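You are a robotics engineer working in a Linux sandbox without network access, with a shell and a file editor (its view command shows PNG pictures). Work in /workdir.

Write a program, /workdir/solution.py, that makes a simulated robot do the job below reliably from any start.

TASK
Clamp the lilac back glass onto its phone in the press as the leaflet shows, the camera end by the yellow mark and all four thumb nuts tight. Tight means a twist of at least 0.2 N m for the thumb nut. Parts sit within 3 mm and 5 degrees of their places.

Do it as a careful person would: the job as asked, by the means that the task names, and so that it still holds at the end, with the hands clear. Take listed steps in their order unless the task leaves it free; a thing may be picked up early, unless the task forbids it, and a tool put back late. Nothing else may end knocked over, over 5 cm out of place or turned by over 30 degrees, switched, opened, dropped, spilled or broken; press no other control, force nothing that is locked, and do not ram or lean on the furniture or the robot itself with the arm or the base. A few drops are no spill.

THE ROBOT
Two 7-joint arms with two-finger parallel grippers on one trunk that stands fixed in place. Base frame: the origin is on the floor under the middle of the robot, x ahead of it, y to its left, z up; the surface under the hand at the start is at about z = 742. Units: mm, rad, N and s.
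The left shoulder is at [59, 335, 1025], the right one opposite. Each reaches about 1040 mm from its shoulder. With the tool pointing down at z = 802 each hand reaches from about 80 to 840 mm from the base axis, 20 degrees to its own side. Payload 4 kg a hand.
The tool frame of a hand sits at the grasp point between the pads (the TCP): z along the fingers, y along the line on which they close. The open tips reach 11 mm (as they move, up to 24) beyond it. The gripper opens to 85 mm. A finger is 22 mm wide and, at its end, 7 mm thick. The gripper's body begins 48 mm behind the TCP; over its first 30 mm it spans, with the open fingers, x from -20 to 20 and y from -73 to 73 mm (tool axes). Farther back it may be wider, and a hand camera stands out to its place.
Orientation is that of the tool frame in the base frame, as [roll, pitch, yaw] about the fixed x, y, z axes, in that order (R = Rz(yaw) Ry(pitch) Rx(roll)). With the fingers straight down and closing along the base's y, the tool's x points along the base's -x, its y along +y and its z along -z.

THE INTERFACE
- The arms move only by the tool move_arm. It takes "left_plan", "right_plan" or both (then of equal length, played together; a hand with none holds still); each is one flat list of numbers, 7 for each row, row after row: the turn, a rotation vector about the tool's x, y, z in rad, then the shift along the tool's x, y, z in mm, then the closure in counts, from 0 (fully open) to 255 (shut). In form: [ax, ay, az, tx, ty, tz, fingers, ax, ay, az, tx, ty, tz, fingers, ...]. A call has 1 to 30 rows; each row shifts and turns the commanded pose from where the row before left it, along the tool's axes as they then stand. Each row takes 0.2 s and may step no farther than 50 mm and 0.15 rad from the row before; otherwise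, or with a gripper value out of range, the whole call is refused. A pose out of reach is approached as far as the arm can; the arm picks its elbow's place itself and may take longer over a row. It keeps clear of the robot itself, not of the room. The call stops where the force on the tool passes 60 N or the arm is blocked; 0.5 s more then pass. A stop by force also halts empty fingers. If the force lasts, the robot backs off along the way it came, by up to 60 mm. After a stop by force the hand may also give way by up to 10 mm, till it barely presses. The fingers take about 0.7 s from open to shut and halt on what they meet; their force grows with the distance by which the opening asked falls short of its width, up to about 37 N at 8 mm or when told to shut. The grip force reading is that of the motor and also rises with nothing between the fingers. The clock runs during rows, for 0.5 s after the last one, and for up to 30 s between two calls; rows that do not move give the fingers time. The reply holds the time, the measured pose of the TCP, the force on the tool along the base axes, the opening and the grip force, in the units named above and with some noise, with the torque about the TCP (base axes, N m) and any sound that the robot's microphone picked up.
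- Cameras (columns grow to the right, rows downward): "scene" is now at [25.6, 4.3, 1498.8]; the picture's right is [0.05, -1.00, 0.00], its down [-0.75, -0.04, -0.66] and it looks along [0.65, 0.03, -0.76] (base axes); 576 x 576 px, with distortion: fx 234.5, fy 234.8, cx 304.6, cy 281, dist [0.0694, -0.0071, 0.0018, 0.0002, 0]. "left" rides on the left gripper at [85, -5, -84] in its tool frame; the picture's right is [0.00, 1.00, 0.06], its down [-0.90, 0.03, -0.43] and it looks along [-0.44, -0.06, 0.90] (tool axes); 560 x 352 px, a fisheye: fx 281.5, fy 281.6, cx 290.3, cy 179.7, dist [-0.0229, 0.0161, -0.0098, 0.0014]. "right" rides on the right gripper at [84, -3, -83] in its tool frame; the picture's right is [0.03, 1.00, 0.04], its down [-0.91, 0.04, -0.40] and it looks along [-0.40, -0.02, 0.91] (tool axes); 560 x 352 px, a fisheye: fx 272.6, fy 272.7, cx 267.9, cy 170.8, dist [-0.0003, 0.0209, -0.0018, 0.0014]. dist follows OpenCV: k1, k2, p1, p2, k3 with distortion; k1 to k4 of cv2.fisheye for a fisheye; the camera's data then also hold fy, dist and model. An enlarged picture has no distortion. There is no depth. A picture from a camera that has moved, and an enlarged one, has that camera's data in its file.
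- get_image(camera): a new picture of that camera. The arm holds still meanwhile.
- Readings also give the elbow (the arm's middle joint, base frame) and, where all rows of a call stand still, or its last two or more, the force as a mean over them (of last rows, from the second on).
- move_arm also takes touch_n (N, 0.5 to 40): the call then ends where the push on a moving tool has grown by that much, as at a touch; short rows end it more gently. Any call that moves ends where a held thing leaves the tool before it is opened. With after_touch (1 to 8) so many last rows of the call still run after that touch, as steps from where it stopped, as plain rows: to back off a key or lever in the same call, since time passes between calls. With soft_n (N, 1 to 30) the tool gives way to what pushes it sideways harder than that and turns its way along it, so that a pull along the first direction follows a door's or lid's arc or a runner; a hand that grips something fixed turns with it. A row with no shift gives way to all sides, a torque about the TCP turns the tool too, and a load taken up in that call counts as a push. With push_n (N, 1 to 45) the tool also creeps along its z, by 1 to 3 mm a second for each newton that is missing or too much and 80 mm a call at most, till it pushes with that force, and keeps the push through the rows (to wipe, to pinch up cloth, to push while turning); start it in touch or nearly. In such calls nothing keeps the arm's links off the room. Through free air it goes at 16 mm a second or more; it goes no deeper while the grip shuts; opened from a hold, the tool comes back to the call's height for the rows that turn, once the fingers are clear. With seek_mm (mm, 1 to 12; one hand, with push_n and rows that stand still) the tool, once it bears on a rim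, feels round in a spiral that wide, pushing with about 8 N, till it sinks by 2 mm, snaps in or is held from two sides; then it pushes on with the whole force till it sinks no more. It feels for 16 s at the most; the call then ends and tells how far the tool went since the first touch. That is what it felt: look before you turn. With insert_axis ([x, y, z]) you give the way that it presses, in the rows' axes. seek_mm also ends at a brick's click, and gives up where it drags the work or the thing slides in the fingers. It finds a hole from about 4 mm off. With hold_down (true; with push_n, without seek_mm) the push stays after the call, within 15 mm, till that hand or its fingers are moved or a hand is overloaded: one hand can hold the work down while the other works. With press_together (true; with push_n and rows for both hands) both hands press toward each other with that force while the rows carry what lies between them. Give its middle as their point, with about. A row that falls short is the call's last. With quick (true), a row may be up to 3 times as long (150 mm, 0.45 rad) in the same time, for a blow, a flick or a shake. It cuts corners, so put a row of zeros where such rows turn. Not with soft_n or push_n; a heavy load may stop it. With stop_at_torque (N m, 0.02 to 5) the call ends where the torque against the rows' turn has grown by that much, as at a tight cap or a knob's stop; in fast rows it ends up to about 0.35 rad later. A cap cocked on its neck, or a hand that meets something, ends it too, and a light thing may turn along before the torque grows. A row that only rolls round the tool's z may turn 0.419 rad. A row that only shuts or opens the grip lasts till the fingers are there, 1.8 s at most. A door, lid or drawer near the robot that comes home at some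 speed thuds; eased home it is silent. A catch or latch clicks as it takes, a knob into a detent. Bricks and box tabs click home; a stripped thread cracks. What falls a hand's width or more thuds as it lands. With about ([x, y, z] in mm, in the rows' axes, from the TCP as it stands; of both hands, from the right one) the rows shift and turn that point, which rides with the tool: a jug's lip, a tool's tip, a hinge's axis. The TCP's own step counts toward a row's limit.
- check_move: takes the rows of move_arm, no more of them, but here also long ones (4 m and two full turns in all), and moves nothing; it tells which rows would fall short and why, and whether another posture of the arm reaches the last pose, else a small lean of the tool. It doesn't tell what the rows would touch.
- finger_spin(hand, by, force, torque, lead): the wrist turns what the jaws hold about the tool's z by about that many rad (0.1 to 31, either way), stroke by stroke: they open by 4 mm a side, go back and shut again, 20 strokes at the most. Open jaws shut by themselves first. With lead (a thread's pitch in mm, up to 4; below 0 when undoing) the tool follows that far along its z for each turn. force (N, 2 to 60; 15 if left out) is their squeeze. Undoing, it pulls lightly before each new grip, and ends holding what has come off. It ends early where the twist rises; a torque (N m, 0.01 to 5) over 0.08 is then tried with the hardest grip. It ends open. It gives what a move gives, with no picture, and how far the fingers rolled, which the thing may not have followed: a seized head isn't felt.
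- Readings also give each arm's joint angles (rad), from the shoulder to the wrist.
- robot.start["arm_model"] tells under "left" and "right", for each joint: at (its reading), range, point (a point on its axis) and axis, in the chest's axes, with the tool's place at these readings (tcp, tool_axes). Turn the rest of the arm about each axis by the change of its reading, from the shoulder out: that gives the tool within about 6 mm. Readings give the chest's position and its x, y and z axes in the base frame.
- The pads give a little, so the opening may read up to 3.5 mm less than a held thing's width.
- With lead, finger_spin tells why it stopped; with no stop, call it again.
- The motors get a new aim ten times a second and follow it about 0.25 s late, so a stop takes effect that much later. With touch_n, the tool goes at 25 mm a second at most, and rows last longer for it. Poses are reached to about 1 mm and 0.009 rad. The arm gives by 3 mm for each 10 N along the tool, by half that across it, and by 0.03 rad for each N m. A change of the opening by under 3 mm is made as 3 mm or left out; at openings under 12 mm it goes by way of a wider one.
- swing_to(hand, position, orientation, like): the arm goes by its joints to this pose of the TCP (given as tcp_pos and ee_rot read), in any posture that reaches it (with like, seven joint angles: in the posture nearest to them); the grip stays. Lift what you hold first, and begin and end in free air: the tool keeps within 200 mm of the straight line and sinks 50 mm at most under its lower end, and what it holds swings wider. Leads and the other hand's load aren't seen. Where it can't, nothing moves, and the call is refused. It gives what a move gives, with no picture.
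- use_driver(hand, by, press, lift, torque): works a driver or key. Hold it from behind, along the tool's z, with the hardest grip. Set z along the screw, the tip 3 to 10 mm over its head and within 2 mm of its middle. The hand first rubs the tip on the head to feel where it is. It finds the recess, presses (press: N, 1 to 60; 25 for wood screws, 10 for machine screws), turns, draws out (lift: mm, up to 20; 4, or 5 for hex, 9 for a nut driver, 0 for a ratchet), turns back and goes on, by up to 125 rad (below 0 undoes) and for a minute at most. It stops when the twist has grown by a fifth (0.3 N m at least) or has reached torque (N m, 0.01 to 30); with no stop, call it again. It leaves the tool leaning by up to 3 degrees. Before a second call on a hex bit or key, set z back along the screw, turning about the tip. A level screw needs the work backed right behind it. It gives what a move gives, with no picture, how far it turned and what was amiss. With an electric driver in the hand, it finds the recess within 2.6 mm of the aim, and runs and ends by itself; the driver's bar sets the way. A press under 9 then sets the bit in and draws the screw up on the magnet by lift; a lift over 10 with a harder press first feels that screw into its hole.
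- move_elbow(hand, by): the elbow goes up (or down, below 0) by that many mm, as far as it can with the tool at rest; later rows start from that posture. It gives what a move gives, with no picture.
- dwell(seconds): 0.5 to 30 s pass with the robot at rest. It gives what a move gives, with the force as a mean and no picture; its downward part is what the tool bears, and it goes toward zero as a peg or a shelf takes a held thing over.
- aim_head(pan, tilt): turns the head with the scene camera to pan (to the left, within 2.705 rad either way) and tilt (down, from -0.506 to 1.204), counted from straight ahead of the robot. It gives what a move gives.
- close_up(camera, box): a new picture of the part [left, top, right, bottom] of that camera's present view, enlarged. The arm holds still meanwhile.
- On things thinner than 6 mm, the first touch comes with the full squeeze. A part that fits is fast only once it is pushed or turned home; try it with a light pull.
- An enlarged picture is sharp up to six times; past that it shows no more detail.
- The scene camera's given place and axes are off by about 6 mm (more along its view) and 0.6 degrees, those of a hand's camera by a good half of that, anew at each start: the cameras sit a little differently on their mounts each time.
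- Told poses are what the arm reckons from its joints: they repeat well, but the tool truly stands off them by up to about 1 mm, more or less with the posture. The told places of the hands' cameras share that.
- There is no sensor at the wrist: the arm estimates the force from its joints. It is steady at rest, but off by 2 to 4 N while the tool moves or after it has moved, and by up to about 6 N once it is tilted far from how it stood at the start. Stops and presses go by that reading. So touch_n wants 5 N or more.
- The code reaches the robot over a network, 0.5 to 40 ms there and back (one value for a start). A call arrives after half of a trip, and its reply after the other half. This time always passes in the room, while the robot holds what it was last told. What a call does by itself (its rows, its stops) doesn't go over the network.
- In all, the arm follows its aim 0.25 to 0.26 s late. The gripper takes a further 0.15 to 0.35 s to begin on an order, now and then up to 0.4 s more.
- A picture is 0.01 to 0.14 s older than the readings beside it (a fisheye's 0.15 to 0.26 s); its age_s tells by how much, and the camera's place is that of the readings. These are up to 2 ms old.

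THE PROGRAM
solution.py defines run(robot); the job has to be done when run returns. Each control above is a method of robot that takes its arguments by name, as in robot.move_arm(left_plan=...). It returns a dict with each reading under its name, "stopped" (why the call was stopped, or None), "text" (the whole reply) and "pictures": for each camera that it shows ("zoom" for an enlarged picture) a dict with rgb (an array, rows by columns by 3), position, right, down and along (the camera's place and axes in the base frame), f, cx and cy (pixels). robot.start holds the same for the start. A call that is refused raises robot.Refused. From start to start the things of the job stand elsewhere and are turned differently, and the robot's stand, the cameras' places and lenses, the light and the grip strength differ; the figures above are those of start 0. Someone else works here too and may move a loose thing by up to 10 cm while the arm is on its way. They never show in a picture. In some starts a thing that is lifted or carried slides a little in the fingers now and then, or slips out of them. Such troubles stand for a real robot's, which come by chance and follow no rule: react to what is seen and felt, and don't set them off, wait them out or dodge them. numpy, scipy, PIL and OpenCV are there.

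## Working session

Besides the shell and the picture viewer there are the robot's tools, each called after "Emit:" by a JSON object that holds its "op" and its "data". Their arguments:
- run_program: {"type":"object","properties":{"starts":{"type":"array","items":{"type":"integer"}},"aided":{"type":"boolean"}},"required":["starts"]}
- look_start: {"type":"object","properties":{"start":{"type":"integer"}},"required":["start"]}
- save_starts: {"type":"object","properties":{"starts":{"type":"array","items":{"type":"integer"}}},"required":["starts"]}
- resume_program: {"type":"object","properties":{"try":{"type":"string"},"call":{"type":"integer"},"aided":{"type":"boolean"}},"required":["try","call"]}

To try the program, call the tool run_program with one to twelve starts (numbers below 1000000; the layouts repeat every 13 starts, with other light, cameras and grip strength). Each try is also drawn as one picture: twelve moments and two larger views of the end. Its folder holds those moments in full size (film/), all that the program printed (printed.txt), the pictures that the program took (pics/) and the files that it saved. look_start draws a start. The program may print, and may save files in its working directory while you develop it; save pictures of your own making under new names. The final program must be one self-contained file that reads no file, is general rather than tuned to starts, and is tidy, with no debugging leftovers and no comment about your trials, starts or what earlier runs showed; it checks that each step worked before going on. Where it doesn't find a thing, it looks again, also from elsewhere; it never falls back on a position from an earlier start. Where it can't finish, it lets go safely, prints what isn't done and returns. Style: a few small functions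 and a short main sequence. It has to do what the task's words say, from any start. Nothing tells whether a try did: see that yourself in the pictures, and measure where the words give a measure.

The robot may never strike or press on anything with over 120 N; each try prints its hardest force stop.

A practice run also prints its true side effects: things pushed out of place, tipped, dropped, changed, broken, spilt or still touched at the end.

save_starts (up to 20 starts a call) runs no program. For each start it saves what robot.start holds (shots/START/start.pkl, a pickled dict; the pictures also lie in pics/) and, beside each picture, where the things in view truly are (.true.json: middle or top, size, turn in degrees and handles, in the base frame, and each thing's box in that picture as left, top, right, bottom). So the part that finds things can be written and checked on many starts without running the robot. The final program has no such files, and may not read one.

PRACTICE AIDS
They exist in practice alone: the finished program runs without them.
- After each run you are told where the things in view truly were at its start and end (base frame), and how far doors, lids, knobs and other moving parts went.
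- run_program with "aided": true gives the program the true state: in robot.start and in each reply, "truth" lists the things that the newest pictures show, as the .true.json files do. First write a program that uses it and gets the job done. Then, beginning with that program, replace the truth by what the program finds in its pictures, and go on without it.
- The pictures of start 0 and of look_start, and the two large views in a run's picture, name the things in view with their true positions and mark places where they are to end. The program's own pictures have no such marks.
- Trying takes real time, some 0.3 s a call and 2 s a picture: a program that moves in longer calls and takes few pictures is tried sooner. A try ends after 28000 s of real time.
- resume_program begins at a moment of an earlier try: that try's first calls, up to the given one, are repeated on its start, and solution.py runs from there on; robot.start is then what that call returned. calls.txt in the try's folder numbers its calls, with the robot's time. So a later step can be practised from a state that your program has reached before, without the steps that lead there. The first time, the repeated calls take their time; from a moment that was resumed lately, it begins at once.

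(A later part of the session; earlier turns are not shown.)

```bash
cd /workdir/dev && cat p7_put.py p8_main.py harness.py e18.py e16.py; cat ed.py lg.sh ev2.sh ov.sh sv.py
```

```text
# ---------------------------------------------------------------- putting in

def measure_grip(hand):
    """Sees how the held part sits in the fingers."""
    kind, pose = hand.load.kind, hand.pose @ hand.load.pose
    view = hand.look(apply(pose, [0, 0, kind.size[2] / 2]), 0.6 * kind.size[0] + 14)
    spread = (4, 4, 2, 2, 2, 2 * bool(kind.period))
    near, far = refine(kind, pose, view, spread), refine(kind, pose, view, spread, WIDE)
    pose, score = far if far[1] > near[1] + 0.1 else near
    if score < 0.6 or not hand.holds(hand.load):
        raise Retry("it has slid in the fingers")
    hand.load.pose = inv(hand.pose) @ pose
    if lean(hand.load.pose) > LEAN_LIMIT + 5:
        raise Retry("it has tipped in the fingers")


def measure_press(job, hand, seat):
    """Corrects the pose of the press by its outline, and then by the stud that a held spacer or nut goes on."""
    kind = hand.load.kind
    view = hand.look(apply(hand.pose, [35, 0, 70]), 110, [body(kind, hand.pose @ hand.load.pose, 1)])
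    if not track_press(job, view):
        raise Retry("the press isn't where it was")
    top = apply(job.press, (*seat[:2, 3], STUD_TOP))
    if kind in (SPACER, NUT) and view.sees(top):
        job.press = shift(*find_stud(hand.look(top, 20), top) - top) @ job.press


def way_in(load, seat):
    """Poses of a part, from its seat, on its way in. A flat part dips one end between the stops first."""
    entry = (END_PIN_TOP if load.kind is STOP else BED + STOP.size[2] if load.kind in FLAT else STUD_TOP) - seat[2, 3]
    if load.kind not in FLAT:
        return [shift(z=entry + 3), shift(z=-1)]
    dip, end = min(3.0, entry - 0.5), np.sign(load.pose[0, 0]) * load.kind.size[0] / 2
    slant = shift(end) @ turn(y=np.degrees((dip + 2.5) / (2 * end))) @ shift(-end)
    back, forth = shift(-2 * np.sign(end)), shift(0.5 * np.sign(end), 0, entry - dip)
    return [shift(z=entry + 3) @ back @ slant, shift(z=entry - dip) @ back @ slant, forth @ slant, forth, shift(z=-0.7)]


def sink(hand, height):
    """Goes straight down to this height, and on after each touch for as long as it gains. Gives what is left."""
    last = np.inf
    while height + 1.5 < hand.pose[2, 3] < last - 1:
        last = hand.pose[2, 3]
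        hand.move(shift(z=height - hand.aim[2, 3]) @ hand.aim, step=1.5, rest=1, touch_n=13)
    return hand.pose[2, 3] - height


def lower_in(job, hand, seat):
    """Carries the held part to the press, lines it up with its seat by sight and lowers it. Tells whether it went in."""
    load = hand.load
    seat = inv(job.press) @ easiest(hand, load, job.press @ seat)
    way, above = way_in(load, seat), shift(z=STUD_TOP + 9 - seat[2, 3])

    def tool(offset):
        return job.press @ seat @ offset @ inv(load.pose)

    carry(job, hand, shift(*apply(turn(z=yaw_of(tool(above))), (-22, 0, 0))) @ tool(above))
    measure_grip(hand)
    measure_press(job, hand, seat)
    hand.go(tool(above), tool(way[0]), step=20)
    measure_grip(hand)
    hand.go(tool(way[0]))
    bottom = tool(way[-1])[2, 3]
    hand.move(*map(tool, way[1:]), step=1.5, rest=1, touch_n=13)
    if load.kind not in FLAT and hand.pose[2, 3] > bottom + 3.5:
        hand.move(hand.aim, rest=2, push_n=8, seek_mm=3, insert_axis=(-hand.aim[2, :3]).tolist())
    short = sink(hand, bottom)
    measure_grip(hand)
    return short < 3.5 - min(0, TIPS[load.kind] + 2)


def seen_in_place(job, hand, kind, seat):
    """Looks at a seat from above. Gives the pose of the part that sits there, or None."""
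    pose = job.press @ seat
    yaw = yaw_of(hand.aim) if apart(hand.aim, pose) < 10 else hand.outward(pose[:, 3])
    job.use(hand).travel(tool_pose(pose[:3, 3] + [0, 0, 85], yaw), job.floor(), step=25)
    view = hand.look(apply(pose, [0, 0, kind.size[2]]), 0.6 * kind.size[0] + 14, job.stack(job.press, seat[2, 3]))
    seen, score = refine(kind, pose, view, (3, 3, 1, 1, 1, 2 * bool(kind.period)), WIDE[2:])
    near = apart(seen, pose) < (2.5 if kind in FLAT else 3.5) and abs(seen[2, 3] - pose[2, 3]) < 3 and lean(seen) < 2.5
    return seen if near and score > 0.55 else None


def inspect(job, hand, kind, seat):
    seen = seen_in_place(job, hand, kind, seat)
    if seen is None:
        raise Retry("it doesn't sit in its place")
    return seen


def install(job, kind, seat):
    """Fits a part. After a mishap it first looks whether the part has dropped into its seat, or where else."""
    if job.mishap is None or seen_in_place(job, job.busy, kind, seat) is None:
        if job.mishap is not None:
            survey(job, job.mishap)
            if not any(thing.kind is kind and kind.large for thing in job.loose):
                hunt(job, kind, job.mishap)
        hand = pick(job, kind, seat)
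        if not any(lower_in(job, hand, seat) for _ in range(2)):
            raise Retry("it doesn't go down into its seat")
        hand.open(hand.load.width + 8)
        hand.load = None
        inspect(job, hand, kind, seat)
    job.fitted.append(Thing(kind, seat))


# ---------------------------------------------------------------- the nuts

LOOSE_TURNS, STROKE = 4, 2.5        # the turns for which a nut surely runs free, and the rad of each stroke after them
FIRM_TWIST, TEST_TWIST = 0.35, 0.23


def straddle(job, nut):
    """Looks for a nut on its stud and brings the open fingers of the nearer hand down round it."""
    hand = job.nearest_hand((job.press @ nut.pose)[:, 3])
    place = np.r_[inspect(job, hand, NUT, nut.pose)[:2, 3], hand.table + nut.pose[2, 3] + TIPS[NUT]]
    hand.open(NUT.size[0] + 11)
    hand.travel(tips_at(place, hand.outward(place) + np.degrees(STROKE) / 2, NUT.size[0]), job.floor(), step=20)
    return hand


def screw(hand, nut, by, **how):
    """Turns the nut between the fingers down its thread. Tells whether it held against the torque asked for."""
    reply = hand.spin(by, lead=1, **how)
    nut.pose = shift(z=max(-max(0.1, reply["fingers rolled"] / (2 * np.pi)), NUT_HOME - nut.pose[2, 3])) @ nut.pose
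    return "torque asked" in (reply["stopped"] or "")


def start_nut(job):
    """Runs the newest nut most of the way down."""
    nut = job.fitted[-1]
    hand = straddle(job, nut)
    while (turns := LOOSE_TURNS - NUT_START + nut.pose[2, 3]) > 0.1:
        screw(hand, nut, 2 * np.pi * turns)


def wrench(job, nut):
    """Turns a nut on by one firm stroke, and then tests whether it is tight."""
    hand = straddle(job, nut)
    firm = screw(hand, nut, STROKE, torque=FIRM_TWIST, force=60)
    return firm or screw(hand, nut, STROKE / 4, torque=TEST_TWIST, force=60)


def tighten(job):
    """Tightens the nuts crosswise and bit by bit, so that the plate stays level, and then goes over them all again."""
    for _ in range(2):
        slack = job.fitted[-4:]
        for _ in range(10):
            slack = [nut for nut in slack if not wrench(job, nut)]
    if slack:
        raise GiveUp("the nuts don't come tight")


# ---------------------------------------------------------------- the sequence

def free_hand(job):
    """Brings the busy hand up and leaves it empty."""
    hand = job.busy
    if hand.load and hand.blocked():
        set_down(job, hand)
    hand.load = None
    hand.open(hand.opening + 10 * hand.blocked())
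    hand.move(hand.lifted(hand.aim, job.floor()), step=15)


def attempt(job, name, step, *details):
    """Does a step. After a mishap it frees the hand, finds the press anew and tries again."""
    job.mishap, job.failed = None, []
    for _ in range(8):
        try:
            if job.mishap is not None:
                free_hand(job)
                set_up(job)
            return step(job, *details)
        except (Retry, job.robot.Refused) as mishap:
            print(f"{name}: {mishap}")
            job.mishap = job.busy.pose[:2, 3]
    raise GiveUp(f"{name} failed again and again")


def steps():
    yield "setting up the press", set_up
    yield "finding the parts", survey, *LOOKOUTS[:3]
    for kind, seat in STEPS:
        yield f"fitting the {kind.name}", install, kind, seat
        if kind is NUT:
            yield "running the nut down", start_nut
    yield "tightening the nuts", tighten
    yield "putting the press back", put_press_back


def run(robot):
    hands = [Hand(robot, "left"), Hand(robot, "right")]
    job, todo = Job(robot, hands, busy=hands[0]), list(steps())
    try:
        while todo:
            attempt(job, *todo[0])
            del todo[0]
        print("Done: the back glass is clamped on its phone, and all four nuts are tight.")
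    except GiveUp as reason:
        print(f"Stopped, as {reason}. Not done: {', '.join(step[0] for step in todo)}.")
    for leave in (partial(free_hand, job), hands[0].park, hands[1].park):
        with suppress(Retry, robot.Refused):
            leave()


# ======== DEV HARNESS
import pickle as _pk, time as _tm, sys as _sys, traceback as _tb
np.set_printoptions(suppress=True, linewidth=170, precision=1)
_D = dict(calls=0, pics=0, t=0, log=[], truth=None, out=None)
def six(p): return np.r_[p[:3, 3], Rotation.from_matrix(p[:3, :3]).as_euler('xyz', degrees=True)]
def kname(k): return k.name + str(k.period) * k.toppled
def dbg(*a):
    if _D['out'] is None: _D['out'] = open('dbg.txt', 'w')
    print(f"[{_D['calls']} {_D['t']:.0f}s]", *a, file=_D['out'], flush=True)
class Proxy:
    def __init__(s, r): s.r = r; s.start = r.start; s.Refused = r.Refused
    def __getattr__(s, n):
        if n.startswith('__'): raise AttributeError(n)
        def call(**k):
            r = _D['hook'](s.r, n, k) if _D.get('hook') else getattr(s.r, n)(**k); _D['calls'] += 1; _D['t'] = r.get('t', _D['t']); _D['last'] = r
            if r.get('pictures'): _D['pics'] += 1
            if r.get('truth') and r.get('pictures'): _D['truth'] = r['truth']
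            if n not in ('close_up', 'get_image'):
                side = k.get('hand') or ('left' if 'left_plan' in k else 'right')
                extra = [l for l in r['text'].split('\n') if not l.startswith(('left_', 'right_', 'chest', 't:', 'head', 'left joints', 'right joints'))]
                dbg('  .', n[:4], side[0], np.array(r[side + '_tcp_pos']), np.degrees(r[side + '_ee_rot']), 'w', r[side + '_grip_width'], r[side + '_gripper_force'], 'F', r[side + '_force'], 'Tz', r[side + '_torque'][2], 'q', np.array(r[side + '_joint angles'])[[2, 4, 5, 6]], {a: b for a, b in k.items() if 'plan' not in a} or '', *extra)
            return r
        return call
_look, _refine = Hand.look, refine
def look(self, *a, **k):
    v = _look(self, *a, **k); v.n = _D['pics']; v.truth = _D['truth']; v.tool = self.pose; v.side = self.side; v.opening = self.opening
    _D['log'].append(('view', v.n, {a: b for a, b in v.__dict__.items() if a != 'rgb'})); return v
Hand.look = look
def refine(kind, guess, view, spread, *a, **k):
    p, q = _refine(kind, guess, view, spread, *a, **k); by = _sys._getframe(1).f_code.co_name
    _D['log'].append(('fit', view.n, dict(kind=kname(kind), guess=guess, pose=p, q=q, spread=spread, by=by, boxes=list(view.boxes))))
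    T = [t for t in view.truth or [] if all(w in t['name'] for w in kind.name.split())]
    T = min(T, key=lambda t: norm(np.array(t['centre'][:2]) - p[:2, 3])) if T else None
    (q > .55 or by != 'candidates') and dbg(f'fit#{view.n}', by, kname(kind), six(p), f'q={q:.2f}', 'd', six(inv(guess) @ p), *(('true', T['centre'][:2], T['foot_top_z'][0], T['yaw'], T['tilt']) if T else ()))
    return p, q
_find_stud = find_stud
def find_stud(view, top):
    p = _find_stud(view, top); dbg(f'stud#{view.n}', p, 'd', p - top); _D['log'].append(('stud', view.n, dict(top=top, seen=p))); return p
_print = print
def print(*a, **k):
    _print(*a, **k)
    if 'file' not in k: dbg('PRINT', *a)
def checkpoint(job, name):
    dbg('CHECKPOINT', name)
    class P(_pk.Pickler):
        def persistent_id(s, o):
            if isinstance(o, Proxy): return 'robot'
            if isinstance(o, Kind): return kname(o)
            if isinstance(o, type) and o.__name__ in ('Hand', 'Job', 'Thing', 'Load'): return o.__name__
    with open(f"ck{_D['calls']}.pkl", 'wb') as f: P(f).dump(job)
def restore(robot, path):
    class U(_pk.Unpickler):
        def persistent_load(s, i):
            return robot if i == 'robot' else globals().get(i) or [k for k in globals().values() if isinstance(k, Kind) and kname(k) == i][0]
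    return U(open(path, 'rb')).load()
def traced(name):
    fn = globals()[name]
    def w(job, *a, **k):
        _D['job'] = job; t = _tm.process_time()
        dbg('>>', name, *[f'{kname(x.kind)} {six(x.pose)}' if isinstance(x, Thing) else x.name if isinstance(x, Kind) else x for x in a if isinstance(x, (Thing, str, Kind))])
        r = fn(job, *a, **k)
        if name == 'attempt': checkpoint(job, a[0])
        if name == 'hunt':
            dbg('HUNTED', f'{_tm.process_time() - t:.0f}s', *[f'{kname(x.kind)} {six(x.pose)}' for x in job.loose if x.kind.name == a[0].name])
            dbg('HTRUE', *[(x['centre'][:2], x['foot_top_z'][0], x['yaw'], x['tilt']) for x in _D['truth'] or [] if all(w in x['name'].split() for w in a[0].name.split())])
        return r
    globals()[name] = w
for _n in 'attempt hunt confirm slide drag_to_edge set_down lower_in haul find_press'.split(): traced(_n)
_run = globals().get('run')
def run(robot):
    _D['t0'] = _tm.time()
    try: dev(Proxy(robot))
    except Exception: print(_tb.format_exc()[-130:]); dbg(_tb.format_exc())
    finally: _pk.dump(_D['log'], open('log.pkl', 'wb')); print('real', round(_tm.time() - _D['t0']))
def tru(robot, name, near=None, cam='scene'):
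    T = [t for t in robot.get_image(camera=cam)['truth'] if name in t['name']]
    t = min(T, key=lambda t: norm(np.array(t['centre'][:2]) - near[:2])) if near is not None else T[0]
    dbg('TRUE', t['name'], t['centre'], t['foot_top_z'], t['yaw'], t['tilt'], {k: v for k, v in t.items() if k not in ('name', 'centre', 'foot_top_z', 'yaw', 'tilt', 'size', 'box')})
    return upright((*t['centre'][:2], t['foot_top_z'][0]), t['yaw'])
def resume(robot, run, call, upto=None):
    d = f'/workdir/runs/{run}'; job = restore(robot, f'{d}/ck{call}.pkl'); _D['job'] = job
    done = [int(l[1:].split()[0]) for l in open(d + '/dbg.txt') if 'CHECKPOINT' in l].index(call) + 1
    for step in list(steps())[done:][:upto]: attempt(job, *step)
    return job
import random as _rnd
_carry=carry
def carry(job,hand,goal):
    k=hand.load.kind.name
    if _sys._getframe(1).f_code.co_name=='lower_in' and _D['todo'].get(k,0)>0: _D['todo'][k]-=1;_D['drop']=_rnd.random()
    _carry(job,hand,goal)
def _hook(r,n,k):
    if n=='move_arm' and _D.get('drop'):
        key=[a for a in k if 'plan' in a][0];rows=np.reshape(k[key],(-1,7)).copy();i=max(0,int(_D['drop']*(len(rows)-1))-2);_D['drop']=None
        dbg('DROP at row',i,'of',len(rows));rows[i:,6]-=27;rows=rows[:i+4];rep=dict(r.move_arm(**{key:rows.ravel().tolist()}));rep['stopped']='the held thing left the tool';return rep
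    return getattr(r,n)(**k)
def dev(robot):
    _rnd.seed(str(robot.start['left_tcp_pos'])+SEED);_D['hook']=_hook;_D['todo']={k.name:n for k,n in TODO}
    global steps
    S=[s for s in steps() if s[1] not in (start_nut,tighten,put_press_back)][:UPTO];steps=lambda:S
    _run(robot)
SEED,UPTO='a',15
TODO=[(STOP,1),(PAD,1),(PHONE,1),(GLASS,1),(WINDOW_PAD,1),(PLATE,1),(SPACER,2),(NUT,2)]
_pr=print
def print(*a,**k):
    if 'slipped' in str(a[0]): dbg('PRINT',*a)
    else: _pr(*[str(x)[:100] for x in a],**k)
def dev(robot): _run(robot)
def sub(f,a,b,n=1):
    s=open('/workdir/dev/'+f).read();assert s.count(a)>=1,(f,a);assert n==0 or s.count(a)==n,(f,a,s.count(a));open('/workdir/dev/'+f,'w').write(s.replace(a,b))
def between(f,a,b,new):
    s=open('/workdir/dev/'+f).read();i=s.index(a);j=s.index(b,i+1) if b else len(s);open('/workdir/dev/'+f,'w').write(s[:i]+new+s[j:])
#!/bin/bash
# lg.sh run from to
awk -F'[][ ]' -v a=${2:-0} -v b=${3:-99999} '$2>=a && $2<=b' /workdir/runs/$1/dbg.txt | grep -v "candidates.*q=0.[0-5]" | sed -E 's/ q \[[^]]*\]//; s/ +/ /g; s/\[ /[/g; s/ \]/]/g; s/stopped in row ([0-9]+) \([a-z]+ hand\):/STOP\1/; s/the force on the tool changed by as much.*/touch/; s/, /,/g; s/ \. move / /; s/\{.touch_n.: ([0-9]+)\}/t\1/' | cut -c1-${4:-190}
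#!/bin/bash
./lg.sh $1 $2 $3 400 | grep -E "PRINT|>>|measure_grip|HUNTED|HTRUE|STOP[0-9]|reach" | grep -v "find_press\|lower_in\|>> hunt" | sed -E 's/ d \[[^]]*\]//; s/ [0-9]+s\]/]/; s/\.0([],) ])/\1/g; s/ F \[.*Tz [-0-9.]+//; s/; the commanded.*//' | awk '{k=$1 $2 $3} k!=p{print} {p=k}' | cut -c1-${4:-150}
#!/bin/bash
for r in "$@"; do echo -n "${r#*_start}: "; grep -E "CHECKPOINT|PRINT Stopped" ../runs/$r/dbg.txt | sed -E 's/^\[([0-9]+) .*PRINT.*/STOP@\1/; s/^\[([0-9]+) .* ([a-z]+)$/\2@\1/' | tr '\n' ' '; echo; done
"""sv.py cols scale crop RUN#n ...: best fit in each view"""
import sys; A=sys.argv[1:]; sys.argv=['x']; __name__='x'
exec(open('/workdir/dev/rv.py').read())
ims=[];C={}
for a in A[3:]:
    r,n=a.split('#');n=int(n);r=r.replace('_','_start');views,fits=C.get(r) or C.setdefault(r,load(r))
    F=sorted([f for f in fits if f['n']==n],key=lambda f:-f['q'])[:1]
    if F: views[n].boxes=F[0]['boxes']
    ims.append(draw(views[n],[(KINDS[f['kind']],f['pose']) for f in F],int(A[2])))
mont(ims,'/workdir/view/m.png',int(A[0]),float(A[1]))
```

```bash
cd /workdir/dev && ./ev2.sh 034_start5 270 403 140 | head -70
```

```text
[270] >> attempt fitting the back glass back glass
[270] >> slide back glass [776.2 244.8 747.8 0. 0. -106.]
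[270] >> confirm back glass [776.2 244.8 747.8 0. 0. -106.]
[284] >> confirm back glass [749.8 248.9 747.9 0. 0. -106.3]
[292] PRINT fitting the back glass: it slipped out of the fingers
[292] >> set_down
[309] >> confirm back glass [656.3 72.8 733.3 0. 0. 176.5]
[315] PRINT fitting the back glass: it isn't between the fingers
[316] l [646.1 71.9 755.1] [-180. -0.6 -3.7] w 45.6 0.2 STOP1 the held thing left the tool
[316] PRINT fitting the back glass: it slipped out of the fingers
[317] l [646. 72.4 755.4] [-179.9 -0.5 -3.7] w 45.6 0 STOP1 the held thing left the tool
[317] PRINT fitting the back glass: it slipped out of the fingers
[330] >> confirm back glass [657. 76.9 733.2 0. 0. 175.8]
[336] l [658.2 76.6 754.8] [179.9 -0.2 -4.1] w 48.9 0 STOP1 the held thing left the tool
[336] PRINT fitting the back glass: it slipped out of the fingers
[350] >> confirm back glass [657.6 76.7 733.2 0. 0. 175.5]
[356] l [623.1 77.8 754.9] [179.9 -0.5 -4.7] w 49.1 0 STOP1 the held thing left the tool
[356] PRINT fitting the back glass: it slipped out of the fingers
[368] >> drag_to_edge back glass [657.7 76.7 733.3 0. 0. 175.5]
[368] >> confirm back glass [657.7 76.7 733.3 0. 0. 175.5]
[372] l [657.3 76.4 744.3] [-180. -0.1 85.6] w 85.3 0.8 t6 STOP7 touch
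[378] >> confirm back glass [414.2 148.8 731.9 0. 0. 110.3]
[384] PRINT fitting the back glass: it isn't between the fingers
[397] >> confirm back glass [416.3 149. 731. 0. 0. 110.6]
[403] PRINT fitting the back glass: it isn't between the fingers
[403] PRINT Stopped,as fitting the back glass failed again and again. Not done: fitting the back glass,fitting
```

```bash
cd /workdir/dev && ./ev2.sh 034_start4 221 363 140 | head -60
```

```text
[221] >> attempt fitting the phone phone
[221] >> confirm phone [692.4 279.5 762.3 0. 0. 102.1]
[231] PRINT fitting the phone: it slipped out of the fingers
[231] >> set_down
[234] l [621.5 39.2 775.4] [-179.4 -0.1 -96.3] w 49.7 0.1 t8 STOP6 touch
[249] >> confirm phone [677.8 52.8 748. 0. 0. 90.7]
[259] fit#52 measure_grip phone [501.3 58.9 812.5 0.1 -0.3 83.8] q=0.93 true [501,59] 813 -96 0
[262] fit#54 measure_grip phone [499. 38.1 783.4 0.2 -2.4 83.3] q=0.95 true [499,38] 781 -97 2
[265] fit#55 measure_grip phone [498.7 35.5 766.5 0.1 0.1 83.7] q=0.94 true [499,36] 767 -96 0
[268] >> attempt fitting the back glass back glass
[268] >> slide back glass [785.5 283.2 763.5 0. 0. 84.2]
[268] >> confirm back glass [785.5 283.2 763.5 0. 0. 84.2]
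[280] >> confirm back glass [749.8 280.9 762.9 0. 0. 84.2]
[289] PRINT fitting the back glass: it slipped out of the fingers
[289] >> set_down
[310] >> confirm back glass [692.7 279.6 761.4 0. 0. 102.]
[337] HUNTED 50s
[337] HTRUE ([502,54],774,-93,2)
[340] HUNTED 49s
[340] HTRUE ([502,54],774,-93,2)
[342] HUNTED 52s back glass [503.4 54.1 776.9 -0.5 -2.2 87.3]
[342] HTRUE ([502,54],774,-93,2)
[342] >> confirm back glass [503.4 54.1 776.9 -0.5 -2.2 87.3]
[353] fit#77 measure_grip back glass [497.5 13.9 816.3 0.3 -2.1 82.9] q=1.00 true [497,14] 813 -97 2
[357] PRINT fitting the back glass: the right hand met something on its way
[357] >> set_down
[358] r [677.8 47.3 792.6] [-180. 2.8 93.3] w 58 20.4 right hand out of reach,approached as far as the arm can: row 10 (row 10: joint 4 at i
[358] PRINT fitting the back glass: the right arm falls short
[358] >> set_down
[359] r [677.8 48.6 799.5] [179.8 2.6 93.3] w 58 21.1 right hand out of reach,approached as far as the arm can: row 2 (row 2: joint 4 at its
[359] PRINT fitting the back glass: the right arm falls short
[359] >> set_down
[360] r [678.2 51. 799.6] [179.5 2.4 93.3] w 58 20.3 right hand out of reach,approached as far as the arm can: row 2 (row 2: joint 4 at its 
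[360] PRINT fitting the back glass: the right arm falls short
[360] >> set_down
[361] r [678.6 52.4 800.6] [179.3 2.4 93.8] w 58 20.8 right hand out of reach,approached as far as the arm can: row 2 (row 2: joint 4 at its
[361] PRINT fitting the back glass: the right arm falls short
[361] >> set_down
[362] r [679.2 53.9 803.1] [179. 2.2 93.7] w 58 20.7 right hand out of reach,approached as far as the arm can: row 2 (row 2: joint 4 at its 
[362] PRINT fitting the back glass: the right arm falls short
[362] >> set_down
[363] r [679.8 54.5 802.6] [178.9 2.2 93.7] w 58 20.5 right hand out of reach,approached as far as the arm can: row 2 (row 2: joint 4 at its
[363] PRINT fitting the back glass: the right arm falls short
[363] PRINT Stopped,as fitting the back glass failed again and again. Not done: fitting the back glass,fitting
[363] >> set_down
```

```bash
cd /workdir/dev && ./lg.sh 034_start4 286 300 200 | grep -v "fit#" | head -24; echo; ./lg.sh 034_start4 342 358 230 | grep -v "candidates" | head -30; grep -n "TRUE\|table" ../runs/034_start4/dbg.txt | head -3
```

```text
[286 611s] l [748. 280.7 776.8] [179.8 0.2 -95.5] w 72.4 0.1 F [1.1,-0.9,0.8] Tz 0.36 t9
[287 612s] l [747.9 280.7 777.] [179.8 0.2 -95.5] w 58.0 20.3 F [1.3,-1.0,0.7] Tz 0.34 
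[288 614s] l [748. 280.8 802.7] [179.8 0.2 -95.6] w 58.0 20.6 F [-0.3,0.9,-0.9] Tz 0.17 
[288 614s] >> lower_in
[288 614s] DROP at row 14 of 18
[289 618s] l [502. 56.3 830.2] [179.4 0.1 -96.] w 57.6 0.1 F [1.1,0.7,-1.2] Tz 0.11 
[289 618s] PRINT fitting the back glass: it slipped out of the fingers
[289 618s] >> set_down
[290 622s] l [692.2 279.9 792.8] [-180. 0.4 -77.6] w 48.8 0.1 F [1.9,0.1,2.3] Tz 0.17 
[291 624s] l [692.3 280. 791.7] [-180. 0.4 -77.6] w 48.8 0.0 F [1.2,0.8,2.6] Tz 0.26 
[292 625s] l [692.4 280. 791.8] [-180. 0.4 -77.6] w 48.8 0.0 F [1.3,0.8,2.6] Tz 0.26 
[293 627s] l [693.1 280. 773.8] [-180. 0.4 -77.6] w 48.8 0.1 F [-0.3,0.8,1.2] Tz 0.19 t8
[294 628s] l [693.1 279.9 773.8] [-180. 0.4 -77.6] w 71.6 0.2 F [-0.3,0.9,1.1] Tz 0.17 
[295 629s] l [692.3 279.7 843.6] [-180. 0.4 -77.6] w 71.6 0.1 F [0.5,0.1,0.0] Tz 0.06 
[296 630s] l [692.5 279.7 843.7] [-180. 0.4 -77.6] w 71.6 0.1 F [0.6,0.1,0.3] Tz 0.05 
[297 631s] l [692.4 279.7 846.9] [-180. 0.4 -77.6] w 71.6 0.2 F [0.5,0.0,-0.7] Tz 0.07 
[297 631s] >> find_press
[298 634s] l [483.2 24.2 1032.4] [-179.9 -0.2 -34.1] w 71.6 0.2 F [-0.4,-0.6,0.9] Tz 0.22 
[299 635s] l [484.4 24.6 1033.] [-179.9 -0.1 -34.1] w 71.6 0.1 F [1.2,-0.2,0.1] Tz 0.13 
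[300 636s] l [484.4 24.6 1033.1] [-179.9 -0.1 -34.1] w 71.6 0.0 F [1.2,-0.1,0.1] Tz 0.15 

[342 842s] HUNTED 52s back glass [503.4 54.1 776.9 -0.5 -2.2 87.3]
[342 842s] HTRUE ([502.0,54.0],774.0,-93.0,2)
[342 842s] >> confirm back glass [503.4 54.1 776.9 -0.5 -2.2 87.3]
[343 874s] l [479.3 400.2 990.7] [-180. -0.2 -15.1] w 85.1 0.1 F [3.3,-0.6,-0.3] Tz 0.12 
[344 878s] r [501.6 23.7 859.9] [179.6 -2.3 87.] w 85.1 0.1 F [0.7,1.5,-0.2] Tz -0.13 
[345 879s] r [501.6 23.5 861.2] [179.6 -2.3 87.] w 85.1 0.0 F [1.4,-0.4,-1.4] Tz -0.03 
[347 881s] r [501.5 23.1 861.1] [179.6 -2.3 87.5] w 72.4 0.1 F [-0.6,2.6,-0.1] Tz 0.0 
[348 883s] r [501.6 25.9 812.] [179.7 -2.3 87.] w 72.4 0.0 F [0.6,3.0,-0.2] Tz 0.09 
[349 884s] r [502.3 25.9 792.1] [179.7 -2.3 87.] w 72.4 0.1 F [-1.5,2.2,-0.2] Tz 0.06 t9
[350 885s] r [498.5 27.2 792.5] [-179.9 -2.3 87.] w 58.9 18.4 F [-5.9,2.1,2.7] Tz -0.05 
[351 887s] r [501.4 25.1 818.2] [-179.9 -2.3 87.] w 58.0 20.7 F [-1.0,2.8,0.5] Tz -0.16 
[351 887s] >> lower_in
[352 889s] r [493.9 -13.8 831.1] [-179.9 -0.3 83.6] w 58.0 20.8 F [-1.9,1.5,0.1] Tz 0.01 
[353 889s] fit#77 measure_grip back glass [497.5 13.9 816.3 0.3 -2.1 82.9] q=1.00 d [-0.4 -0.5 0.5 0.1 -2. -0.7] true [497.0,14.0] 813.0 -97.0 2
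[353 889s] fit#77 measure_grip back glass [497.5 13.9 816.3 0.3 -2.1 82.9] q=1.00 d [-0.4 -0.5 0.5 0.1 -2. -0.7] true [497.0,14.0] 813.0 -97.0 2
[354 889s] fit#78 track_press press base [499.5 36.7 746.3 0. 0. 83.2] q=0.82 d [0.3 -0.1 0. 0. 0. -0.3] true [498.0,36.0] 746.0 -97.0 0
[355 891s] r [496.8 8.8 803.7] [179.3 4. 83.9] w 58.0 20.0 F [-0.5,0.8,3.7] Tz -0.08 
[356 892s] r [496.9 8.8 803.7] [179.5 4.2 83.9] w 58.0 20.3 F [0.8,0.6,9.6] Tz 0.05 
[357 893s] r [496.8 9. 803.4] [179.1 4.3 83.7] w 58.0 20.6 F [0.3,0.2,14.4] Tz 0.01 
[357 893s] PRINT fitting the back glass: the right hand met something on its way
[357 893s] >> set_down
[358 896s] r [677.8 47.3 792.6] [-180. 2.8 93.3] w 58.0 20.4 F [-1.3,3.6,0.9] Tz -0.05 right hand out of reach,approached as far as the arm can: row 10 (row 10: joint 4 at its end (1 is 
[358 896s] PRINT fitting the back glass: the right arm falls short
[358 896s] >> set_down
261:[97 242s] HTRUE ([646.0, 157.0], 748.0, -86.0, 0) ([763.0, 151.0], 748.0, -109.0, 0)
645:[337 777s] HTRUE ([502.0, 54.0], 774.0, -93.0, 2)
650:[340 810s] HTRUE ([502.0, 54.0], 774.0, -93.0, 2)
```

```bash
cd /workdir/dev && ./lg.sh 034_start5 289 298 200 | grep -v "fit#" | head -14; echo; ./lg.sh 034_start5 309 319 200 | grep -v "fit#"; ./lg.sh 034_start5 368 378 220 | grep -v "candidates"
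```

```text
[289 627s] l [749.4 248.7 762.] [-179.9 0.2 73.6] w 72.4 0.1 F [0.4,0.2,-0.4] Tz 0.16 t9
[290 629s] l [749.3 248.7 761.9] [-179.9 0.2 73.6] w 58.1 28.9 F [0.4,0.3,-0.3] Tz 0.17 
[291 630s] l [750.1 248.8 788.4] [-179.9 0.1 73.6] w 58.1 28.4 F [0.4,2.6,-1.2] Tz -0.01 
[291 630s] >> lower_in
[291 630s] DROP at row 12 of 30
[292 634s] l [647.6 25. 784.3] [179.9 0.1 -20.6] w 57.5 0.0 F [1.2,1.7,0.2] Tz 0.06 
[292 634s] PRINT fitting the back glass: it slipped out of the fingers
[292 634s] >> set_down
[293 638s] l [653.8 260.8 777.3] [-179.7 0.2 -83.9] w 48.9 0.1 F [0.1,0.4,-0.3] Tz 0.06 
[294 639s] l [653.5 260.7 776.1] [-179.8 0.2 -83.9] w 48.9 0.0 F [0.8,0.3,0.3] Tz 0.12 
[295 640s] l [653.6 260.7 776.3] [-179.7 0.2 -83.9] w 48.9 0.0 F [0.8,0.2,0.4] Tz 0.11 
[296 642s] l [653.3 261.1 758.6] [-179.8 0.2 -83.9] w 48.9 0.7 F [2.0,1.5,0.7] Tz 0.03 t8
[297 643s] l [653.2 261.1 758.5] [-179.8 0.2 -83.9] w 72.1 0.0 F [2.2,1.5,-0.1] Tz 0.04 
[298 644s] l [653.1 261.2 828.6] [-179.7 0.2 -83.9] w 72.1 0.0 F [-1.4,0.0,-1.2] Tz -0.06 

[309 664s] >> confirm back glass [656.3 72.8 733.3 0. 0. 176.5]
[310 675s] l [644.3 74.1 818.3] [180. -0.2 -3.5] w 84.8 0.1 F [1.1,0.6,-1.5] Tz 0.01 
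[312 676s] l [644.3 74.2 818.4] [180. -0.2 -3.5] w 72.1 0.1 F [1.1,0.6,-1.5] Tz 0.0 
[313 678s] l [644.2 74. 767.7] [-179.9 0. -3.5] w 72.1 0.0 F [0.1,-0.4,0.8] Tz 0.07 
[314 679s] l [644.4 74.2 748.2] [180. 0. -3.5] w 72.1 0.2 F [0.3,1.2,1.3] Tz 0.02 t9
[315 681s] l [646. 71.3 755.1] [179.9 -0.4 -3.6] w 45.6 3.9 F [0.9,0.4,10.9] Tz 0.01 
[315 681s] PRINT fitting the back glass: it isn't between the fingers
[316 684s] l [646.1 71.9 755.1] [-180. -0.6 -3.7] w 45.6 0.2 F [-1.5,0.5,2.6] Tz 0.07 STOP1 the held thing left the tool; the commanded pose is now the measured o
[316 684s] PRINT fitting the back glass: it slipped out of the fingers
[317 685s] l [646. 72.4 755.4] [-179.9 -0.5 -3.7] w 45.6 0.0 F [-0.2,0.5,-1.0] Tz 0.06 STOP1 the held thing left the tool; the commanded pose is now the measured o
[317 685s] PRINT fitting the back glass: it slipped out of the fingers
[318 686s] l [645.6 72.8 831.3] [179.9 -0.5 -3.7] w 45.6 0.1 F [0.6,0.8,-0.8] Tz -0.11 
[318 686s] >> find_press
[319 690s] l [480.9 399.6 989.4] [-180. 0. -15.2] w 45.6 0.0 F [0.5,0.5,-1.1] Tz 0.0 
[368 792s] >> drag_to_edge back glass [657.7 76.7 733.3 0. 0. 175.5]
[368 792s] >> confirm back glass [657.7 76.7 733.3 0. 0. 175.5]
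[369 805s] l [657.6 76.8 815.3] [-180. -0.1 85.6] w 85.3 0.0 F [0.5,0.5,0.2] Tz 0.12 
[371 807s] l [657.4 76.2 760.1] [179.9 -0.1 85.6] w 85.3 0.0 F [0.6,-0.2,-1.3] Tz 0.11 
[372 809s] l [657.3 76.4 744.3] [-180. -0.1 85.6] w 85.3 0.8 F [-0.9,1.0,0.6] Tz 0.12 t6 STOP7 touch
[373 815s] l [498.7 180.7 740.8] [-179.4 -0.6 -50.2] w 86.7 2.8 F [6.1,-0.8,10.1] Tz 0.03 {'push_n': 9}
[374 818s] l [422.9 189.4 741.2] [180. 0. -90.] w 86.4 1.7 F [3.5,1.7,7.0] Tz 0.09 {'push_n': 9}
[375 819s] l [419.5 190. 766.7] [179.2 0. -90.] w 85.3 0.0 F [0.9,0.2,-0.2] Tz -0.01 
[376 822s] l [466.8 178.1 1025.] [179.5 0.7 -21.7] w 85.3 0.1 F [0.2,2.4,-1.2] Tz 0.18 
[377 823s] l [466.7 178. 1029.2] [179.7 0. -21.7] w 85.3 0.0 F [0.3,1.6,-1.5] Tz -0.01 
[378 823s] >> confirm back glass [414.2 148.8 731.9 0. 0. 110.3]
```

```bash
cd /workdir/dev && ./ev2.sh 034_start25 262 300 150 | head -12; ./lg.sh 034_start25 268 300 150 | grep "fit#" | cut -c1-60 | awk '{print $1,$3}' | uniq | tr '\n' ' '; grep -A12 "glass" ../runs/034_start25/printed.txt | head -5; ls ../runs/034_start25 ../runs/034_start25/film | head -40 | tr '\n' ' '; cat rv.py
```

```text
[264] PRINT fitting the back glass: it slipped out of the fingers
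[264] >> set_down
[284] HUNTED 50s
[284] HTRUE ([565,77],736,-43,54)
[276 fit#58 [278 fit#59 [282 fit#60 [284 fit#61 [288 fit#62 [291 fit#63 [295 fit#64 [298 fit#65 Stopped, as no back glass is to be seen. Not done: fitting the back glass, fitting the windowed pad,
real 2757
../runs/034_start25: calls.txt ck110.pkl ck136.pkl ck194.pkl ck243.pkl ck56.pkl ck68.pkl dbg.txt film film.png log.pkl pics printed.txt solution.py  ../runs/034_start25/film: 00_0s.png 01_30s.png 02_78s.png 03_104s.png 04_145s.png 05_205s.png 06_333s.png 07_411s.png 08_525s.png 09_667s.png 10_1008s.png 11_1184s.png """offline: load(run) -> views {n:View}, fits"""
import os
exec(open('/workdir/dev/vis.py').read())
KINDS={k.name:k for k in list(globals().values()) if isinstance(k,Kind) and not k.toppled};KINDS.update({k.name+str(k.period):k for k in LIES if k.toppled})
def load(run):
    d=f'/workdir/runs/{run}';log=pickle.load(open(d+'/log.pkl','rb'))
    files=sorted(glob.glob(d+'/pics/*_zoom.png'),key=lambda f:int(os.path.basename(f).split('_')[0]))
    V=[e for e in log if e[0]=='view'];views={}
    import json
    meta=[json.load(open(f[:-4]+'.json')) for f in files]
    files=files[len(files)-len(V):] if len(files)>=len(V) else files
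    for f,(_,n,st) in zip(files,V):
        v=View.__new__(View);v.__dict__.update(st);v.rgb=cv2.imread(f)[...,::-1].astype(np.float32);v.file=f;views[n]=v
    return views,[dict(e[2],n=e[1]) for e in log if e[0]=='fit']
def show(run,ns,cols=3,scale=.8,crop=True):
    views,fits=load(run);ims=[]
    for n in ns:
        F=[f for f in fits if f['n']==n and (f['by']!='detect' or f['q']>.5)]
        if F: views[n].boxes=F[0]['boxes']
        ims.append(draw(views[n],[(KINDS[f['kind']],f['pose']) for f in F],crop))
    mont(ims,'/workdir/view/m.png',cols,scale)
if __name__=='__main__': show(sys.argv[1],[int(a) for a in sys.argv[5:]],int(sys.argv[2]),float(sys.argv[3]),int(sys.argv[4]))
```

```bash
cd /workdir/dev && ./ev2.sh 034_start28 137 553 130 | grep -v "survey" | head -48
```

```text
[137] >> attempt fitting the plain pad plain pad
[137] >> slide plain pad [827.2 134.3 749.3 0. 0. 76.2]
[137] >> confirm plain pad [827.2 134.3 749.3 0. 0. 76.2]
[150] >> confirm plain pad [724.1 129.1 751.2 0. 0. 73.7]
[159] PRINT fitting the plain pad: it slipped out of the fingers
[159] >> set_down
[162] l [621.5 79.7 771.9] [-179.7 -0.2 -104.4] w 49.1 0.1 t8 STOP7 touch
[176] HUNTED 25s plain pad [553.6 75.1 766.7 38.6 -0.1 75.4]
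[176] HTRUE ([554,75],749,-105,38)
[176] >> slide plain pad [553.6 75.1 766.7 38.6 -0.1 75.4]
[176] >> confirm plain pad [553.6 75.1 766.7 38.6 -0.1 75.4]
[184] >> confirm plain pad [558.7 73.1 778.1 0. 0. 75.4]
[189] >> slide plain pad [552.3 75.9 770. 36. -1.6 75.]
[189] >> confirm plain pad [552.3 75.9 770. 36. -1.6 75.]
[201] >> confirm plain pad [558.5 72.5 778.7 0. 0. 75.4]
[206] >> slide plain pad [552.1 75.5 769.9 36.1 -1.9 75.]
[206] >> confirm plain pad [552.1 75.5 769.9 36.1 -1.9 75.]
[245] HUNTED 26s plain pad [560.2 72.7 764.8 33.2 -0.2 75.6]
[245] HTRUE ([561,73],749,-105,33)
[245] >> slide plain pad [560.2 72.7 764.8 33.2 -0.2 75.6]
[245] >> confirm plain pad [560.2 72.7 764.8 33.2 -0.2 75.6]
[275] HUNTED 25s plain pad [560. 73.6 764.5 33.3 -0.1 75.6]
[275] HTRUE ([561,73],749,-105,33)
[275] >> slide plain pad [560. 73.6 764.5 33.3 -0.1 75.6]
[275] >> confirm plain pad [560. 73.6 764.5 33.3 -0.1 75.6]
[313] HUNTED 23s plain pad [563.2 72.5 761.6 25.9 -0.4 75.4]
[313] HTRUE ([563,73],749,-105,26)
[313] >> slide plain pad [563.2 72.5 761.6 25.9 -0.4 75.4]
[313] >> confirm plain pad [563.2 72.5 761.6 25.9 -0.4 75.4]
[318] l [583.4 149.9 794.7] [179.5 0. -104.6] w 19.9 0.1 t8 STOP6 touch
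[323] >> confirm plain pad [564.9 72.5 770. 0. 0. 75.1]
[325] >> slide plain pad [562.4 73.2 760.6 26.1 0.2 75.]
[325] >> confirm plain pad [562.4 73.2 760.6 26.1 0.2 75.]
[333] l [542.7 -3.8 794.8] [-179.3 0. -104.4] w 19.9 0.5 t8 STOP5 touch
[338] PRINT fitting the plain pad: it can't be taken as it lies
[349] >> confirm plain pad [567.3 71.4 772.2 0. 0. 75.6]
[353] >> slide plain pad [562.1 73.6 761.4 26.1 0.1 75.]
[353] >> confirm plain pad [562.1 73.6 761.4 26.1 0.1 75.]
[361] l [583.2 67.4 772.5] [-180. -1.3 -14.3] w 43.3 0 t15 STOP7 touch
[399] HUNTED 23s plain pad [534.7 79.1 848.8 2.4 41.8 69.1]
[399] HTRUE ([542,79],749,-104,26)
[399] >> confirm plain pad [534.7 79.1 848.8 2.4 41.8 69.1]
[430] HUNTED 24s plain pad [541.3 78.7 761.5 26.7 -0.2 76.1]
[430] HTRUE ([542,79],749,-104,26)
[430] >> slide plain pad [541.3 78.7 761.5 26.7 -0.2 76.1]
[430] >> confirm plain pad [541.3 78.7 761.5 26.7 -0.2 76.1]
[466] HUNTED 24s plain pad [548.7 77.4 759. 21.9 0.1 76.2]
[466] HTRUE ([549,77],749,-104,21)
```

```bash
cd /workdir/dev && ./lg.sh 034_start28 174 190 170 | grep "fit#" | cut -c1-110 | tail -8; ./lg.sh 034_start25 262 264 150 | tail -3;  ./lg.sh 034_start25 276 276 150 | tail -1; ./lg.sh 034_start28 157 159 150 | tail -3; grep "press base" ../runs/034_start28/dbg.txt | sed -n '12p' | cut -c1-120; python3 sv.py 3 0.8 0 034_25#61 034_28#36 034_28#37
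```

```text
[184 474s] fit#41 candidates pressure plate [874.3 -53.7 751.2 0. 0. 92.] q=0.83 d [-1.2 0.7 0.4 0. 0. -0.3] t
[184 474s] fit#41 candidates spacer [744.2 -63.2 750.7 0. 0. 0.] q=0.97 d [0. 0. -0. 0. 0. 0.] true [743.0,-64
[184 474s] fit#41 candidates spacer [624.5 -145.8 751. 0. 0. 0.] q=0.98 d [0. -0. 0.2 0. 0. 0.] true [623.0,-1
[184 474s] fit#41 candidates spacer [730.1 -159.3 751. 0. 0. 0.] q=0.98 d [-0.1 -0.2 0.2 0. 0. 0.] true [728.0
[184 474s] fit#41 candidates thumb nut [671.9 -104.3 751.1 0. 0. 0.] q=0.85 d [-0.2 0.2 0.3 0. 0. 0.] true [67
[184 474s] fit#41 candidates thumb nut [744.2 211.3 751.4 0. 0. 0.] q=0.90 d [-0. 0.1 0.7 0. 0. 0.] true [744.
[184 474s] fit#41 candidates thumb nut [731.2 -118.4 751.1 0. 0. 0.] q=0.82 d [0.3 -0.6 0.4 0. 0. 0.] true [72
[189 497s] fit#42 candidates plain pad [552.3 75.9 770. 36. -1.6 75.] q=0.81 d [-2.5 -2.6 -7.7 11. -1.4 0.9] t
[264 592s] l [548.9 46.3 830.4] [-179.8 0.2 -73.5] w 58.0 0.1 F [-1.0,1.1,-0.7] Tz 0.22 
[264 592s] PRINT fitting the back glass: it slipped out of the fingers
[264 592s] >> set_down
[276 614s] fit#58 candidates press base [501.6 -12.9 735. 0. 0. 64.2] q=0.90 d [-1. -0.4 -0.6 0. 0. -0.4] true [501.0,-12.0] 736.0 -116.0 0
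[159 375s] l [503.8 98.6 903.3] [179.8 -0.3 -105.1] w 57.3 0.2 F [2.1,0.1,-0.8] Tz -0.09 
[159 375s] PRINT fitting the plain pad: it slipped out of the fingers
[159 375s] >> set_down
[30 75s] fit#5 calibrate press base [503.9  74.4 744.6  -0.    0.1  75.4] q=0.92 d [-0.  -0.   0.1 -0.   0.1  0. ] true 
```

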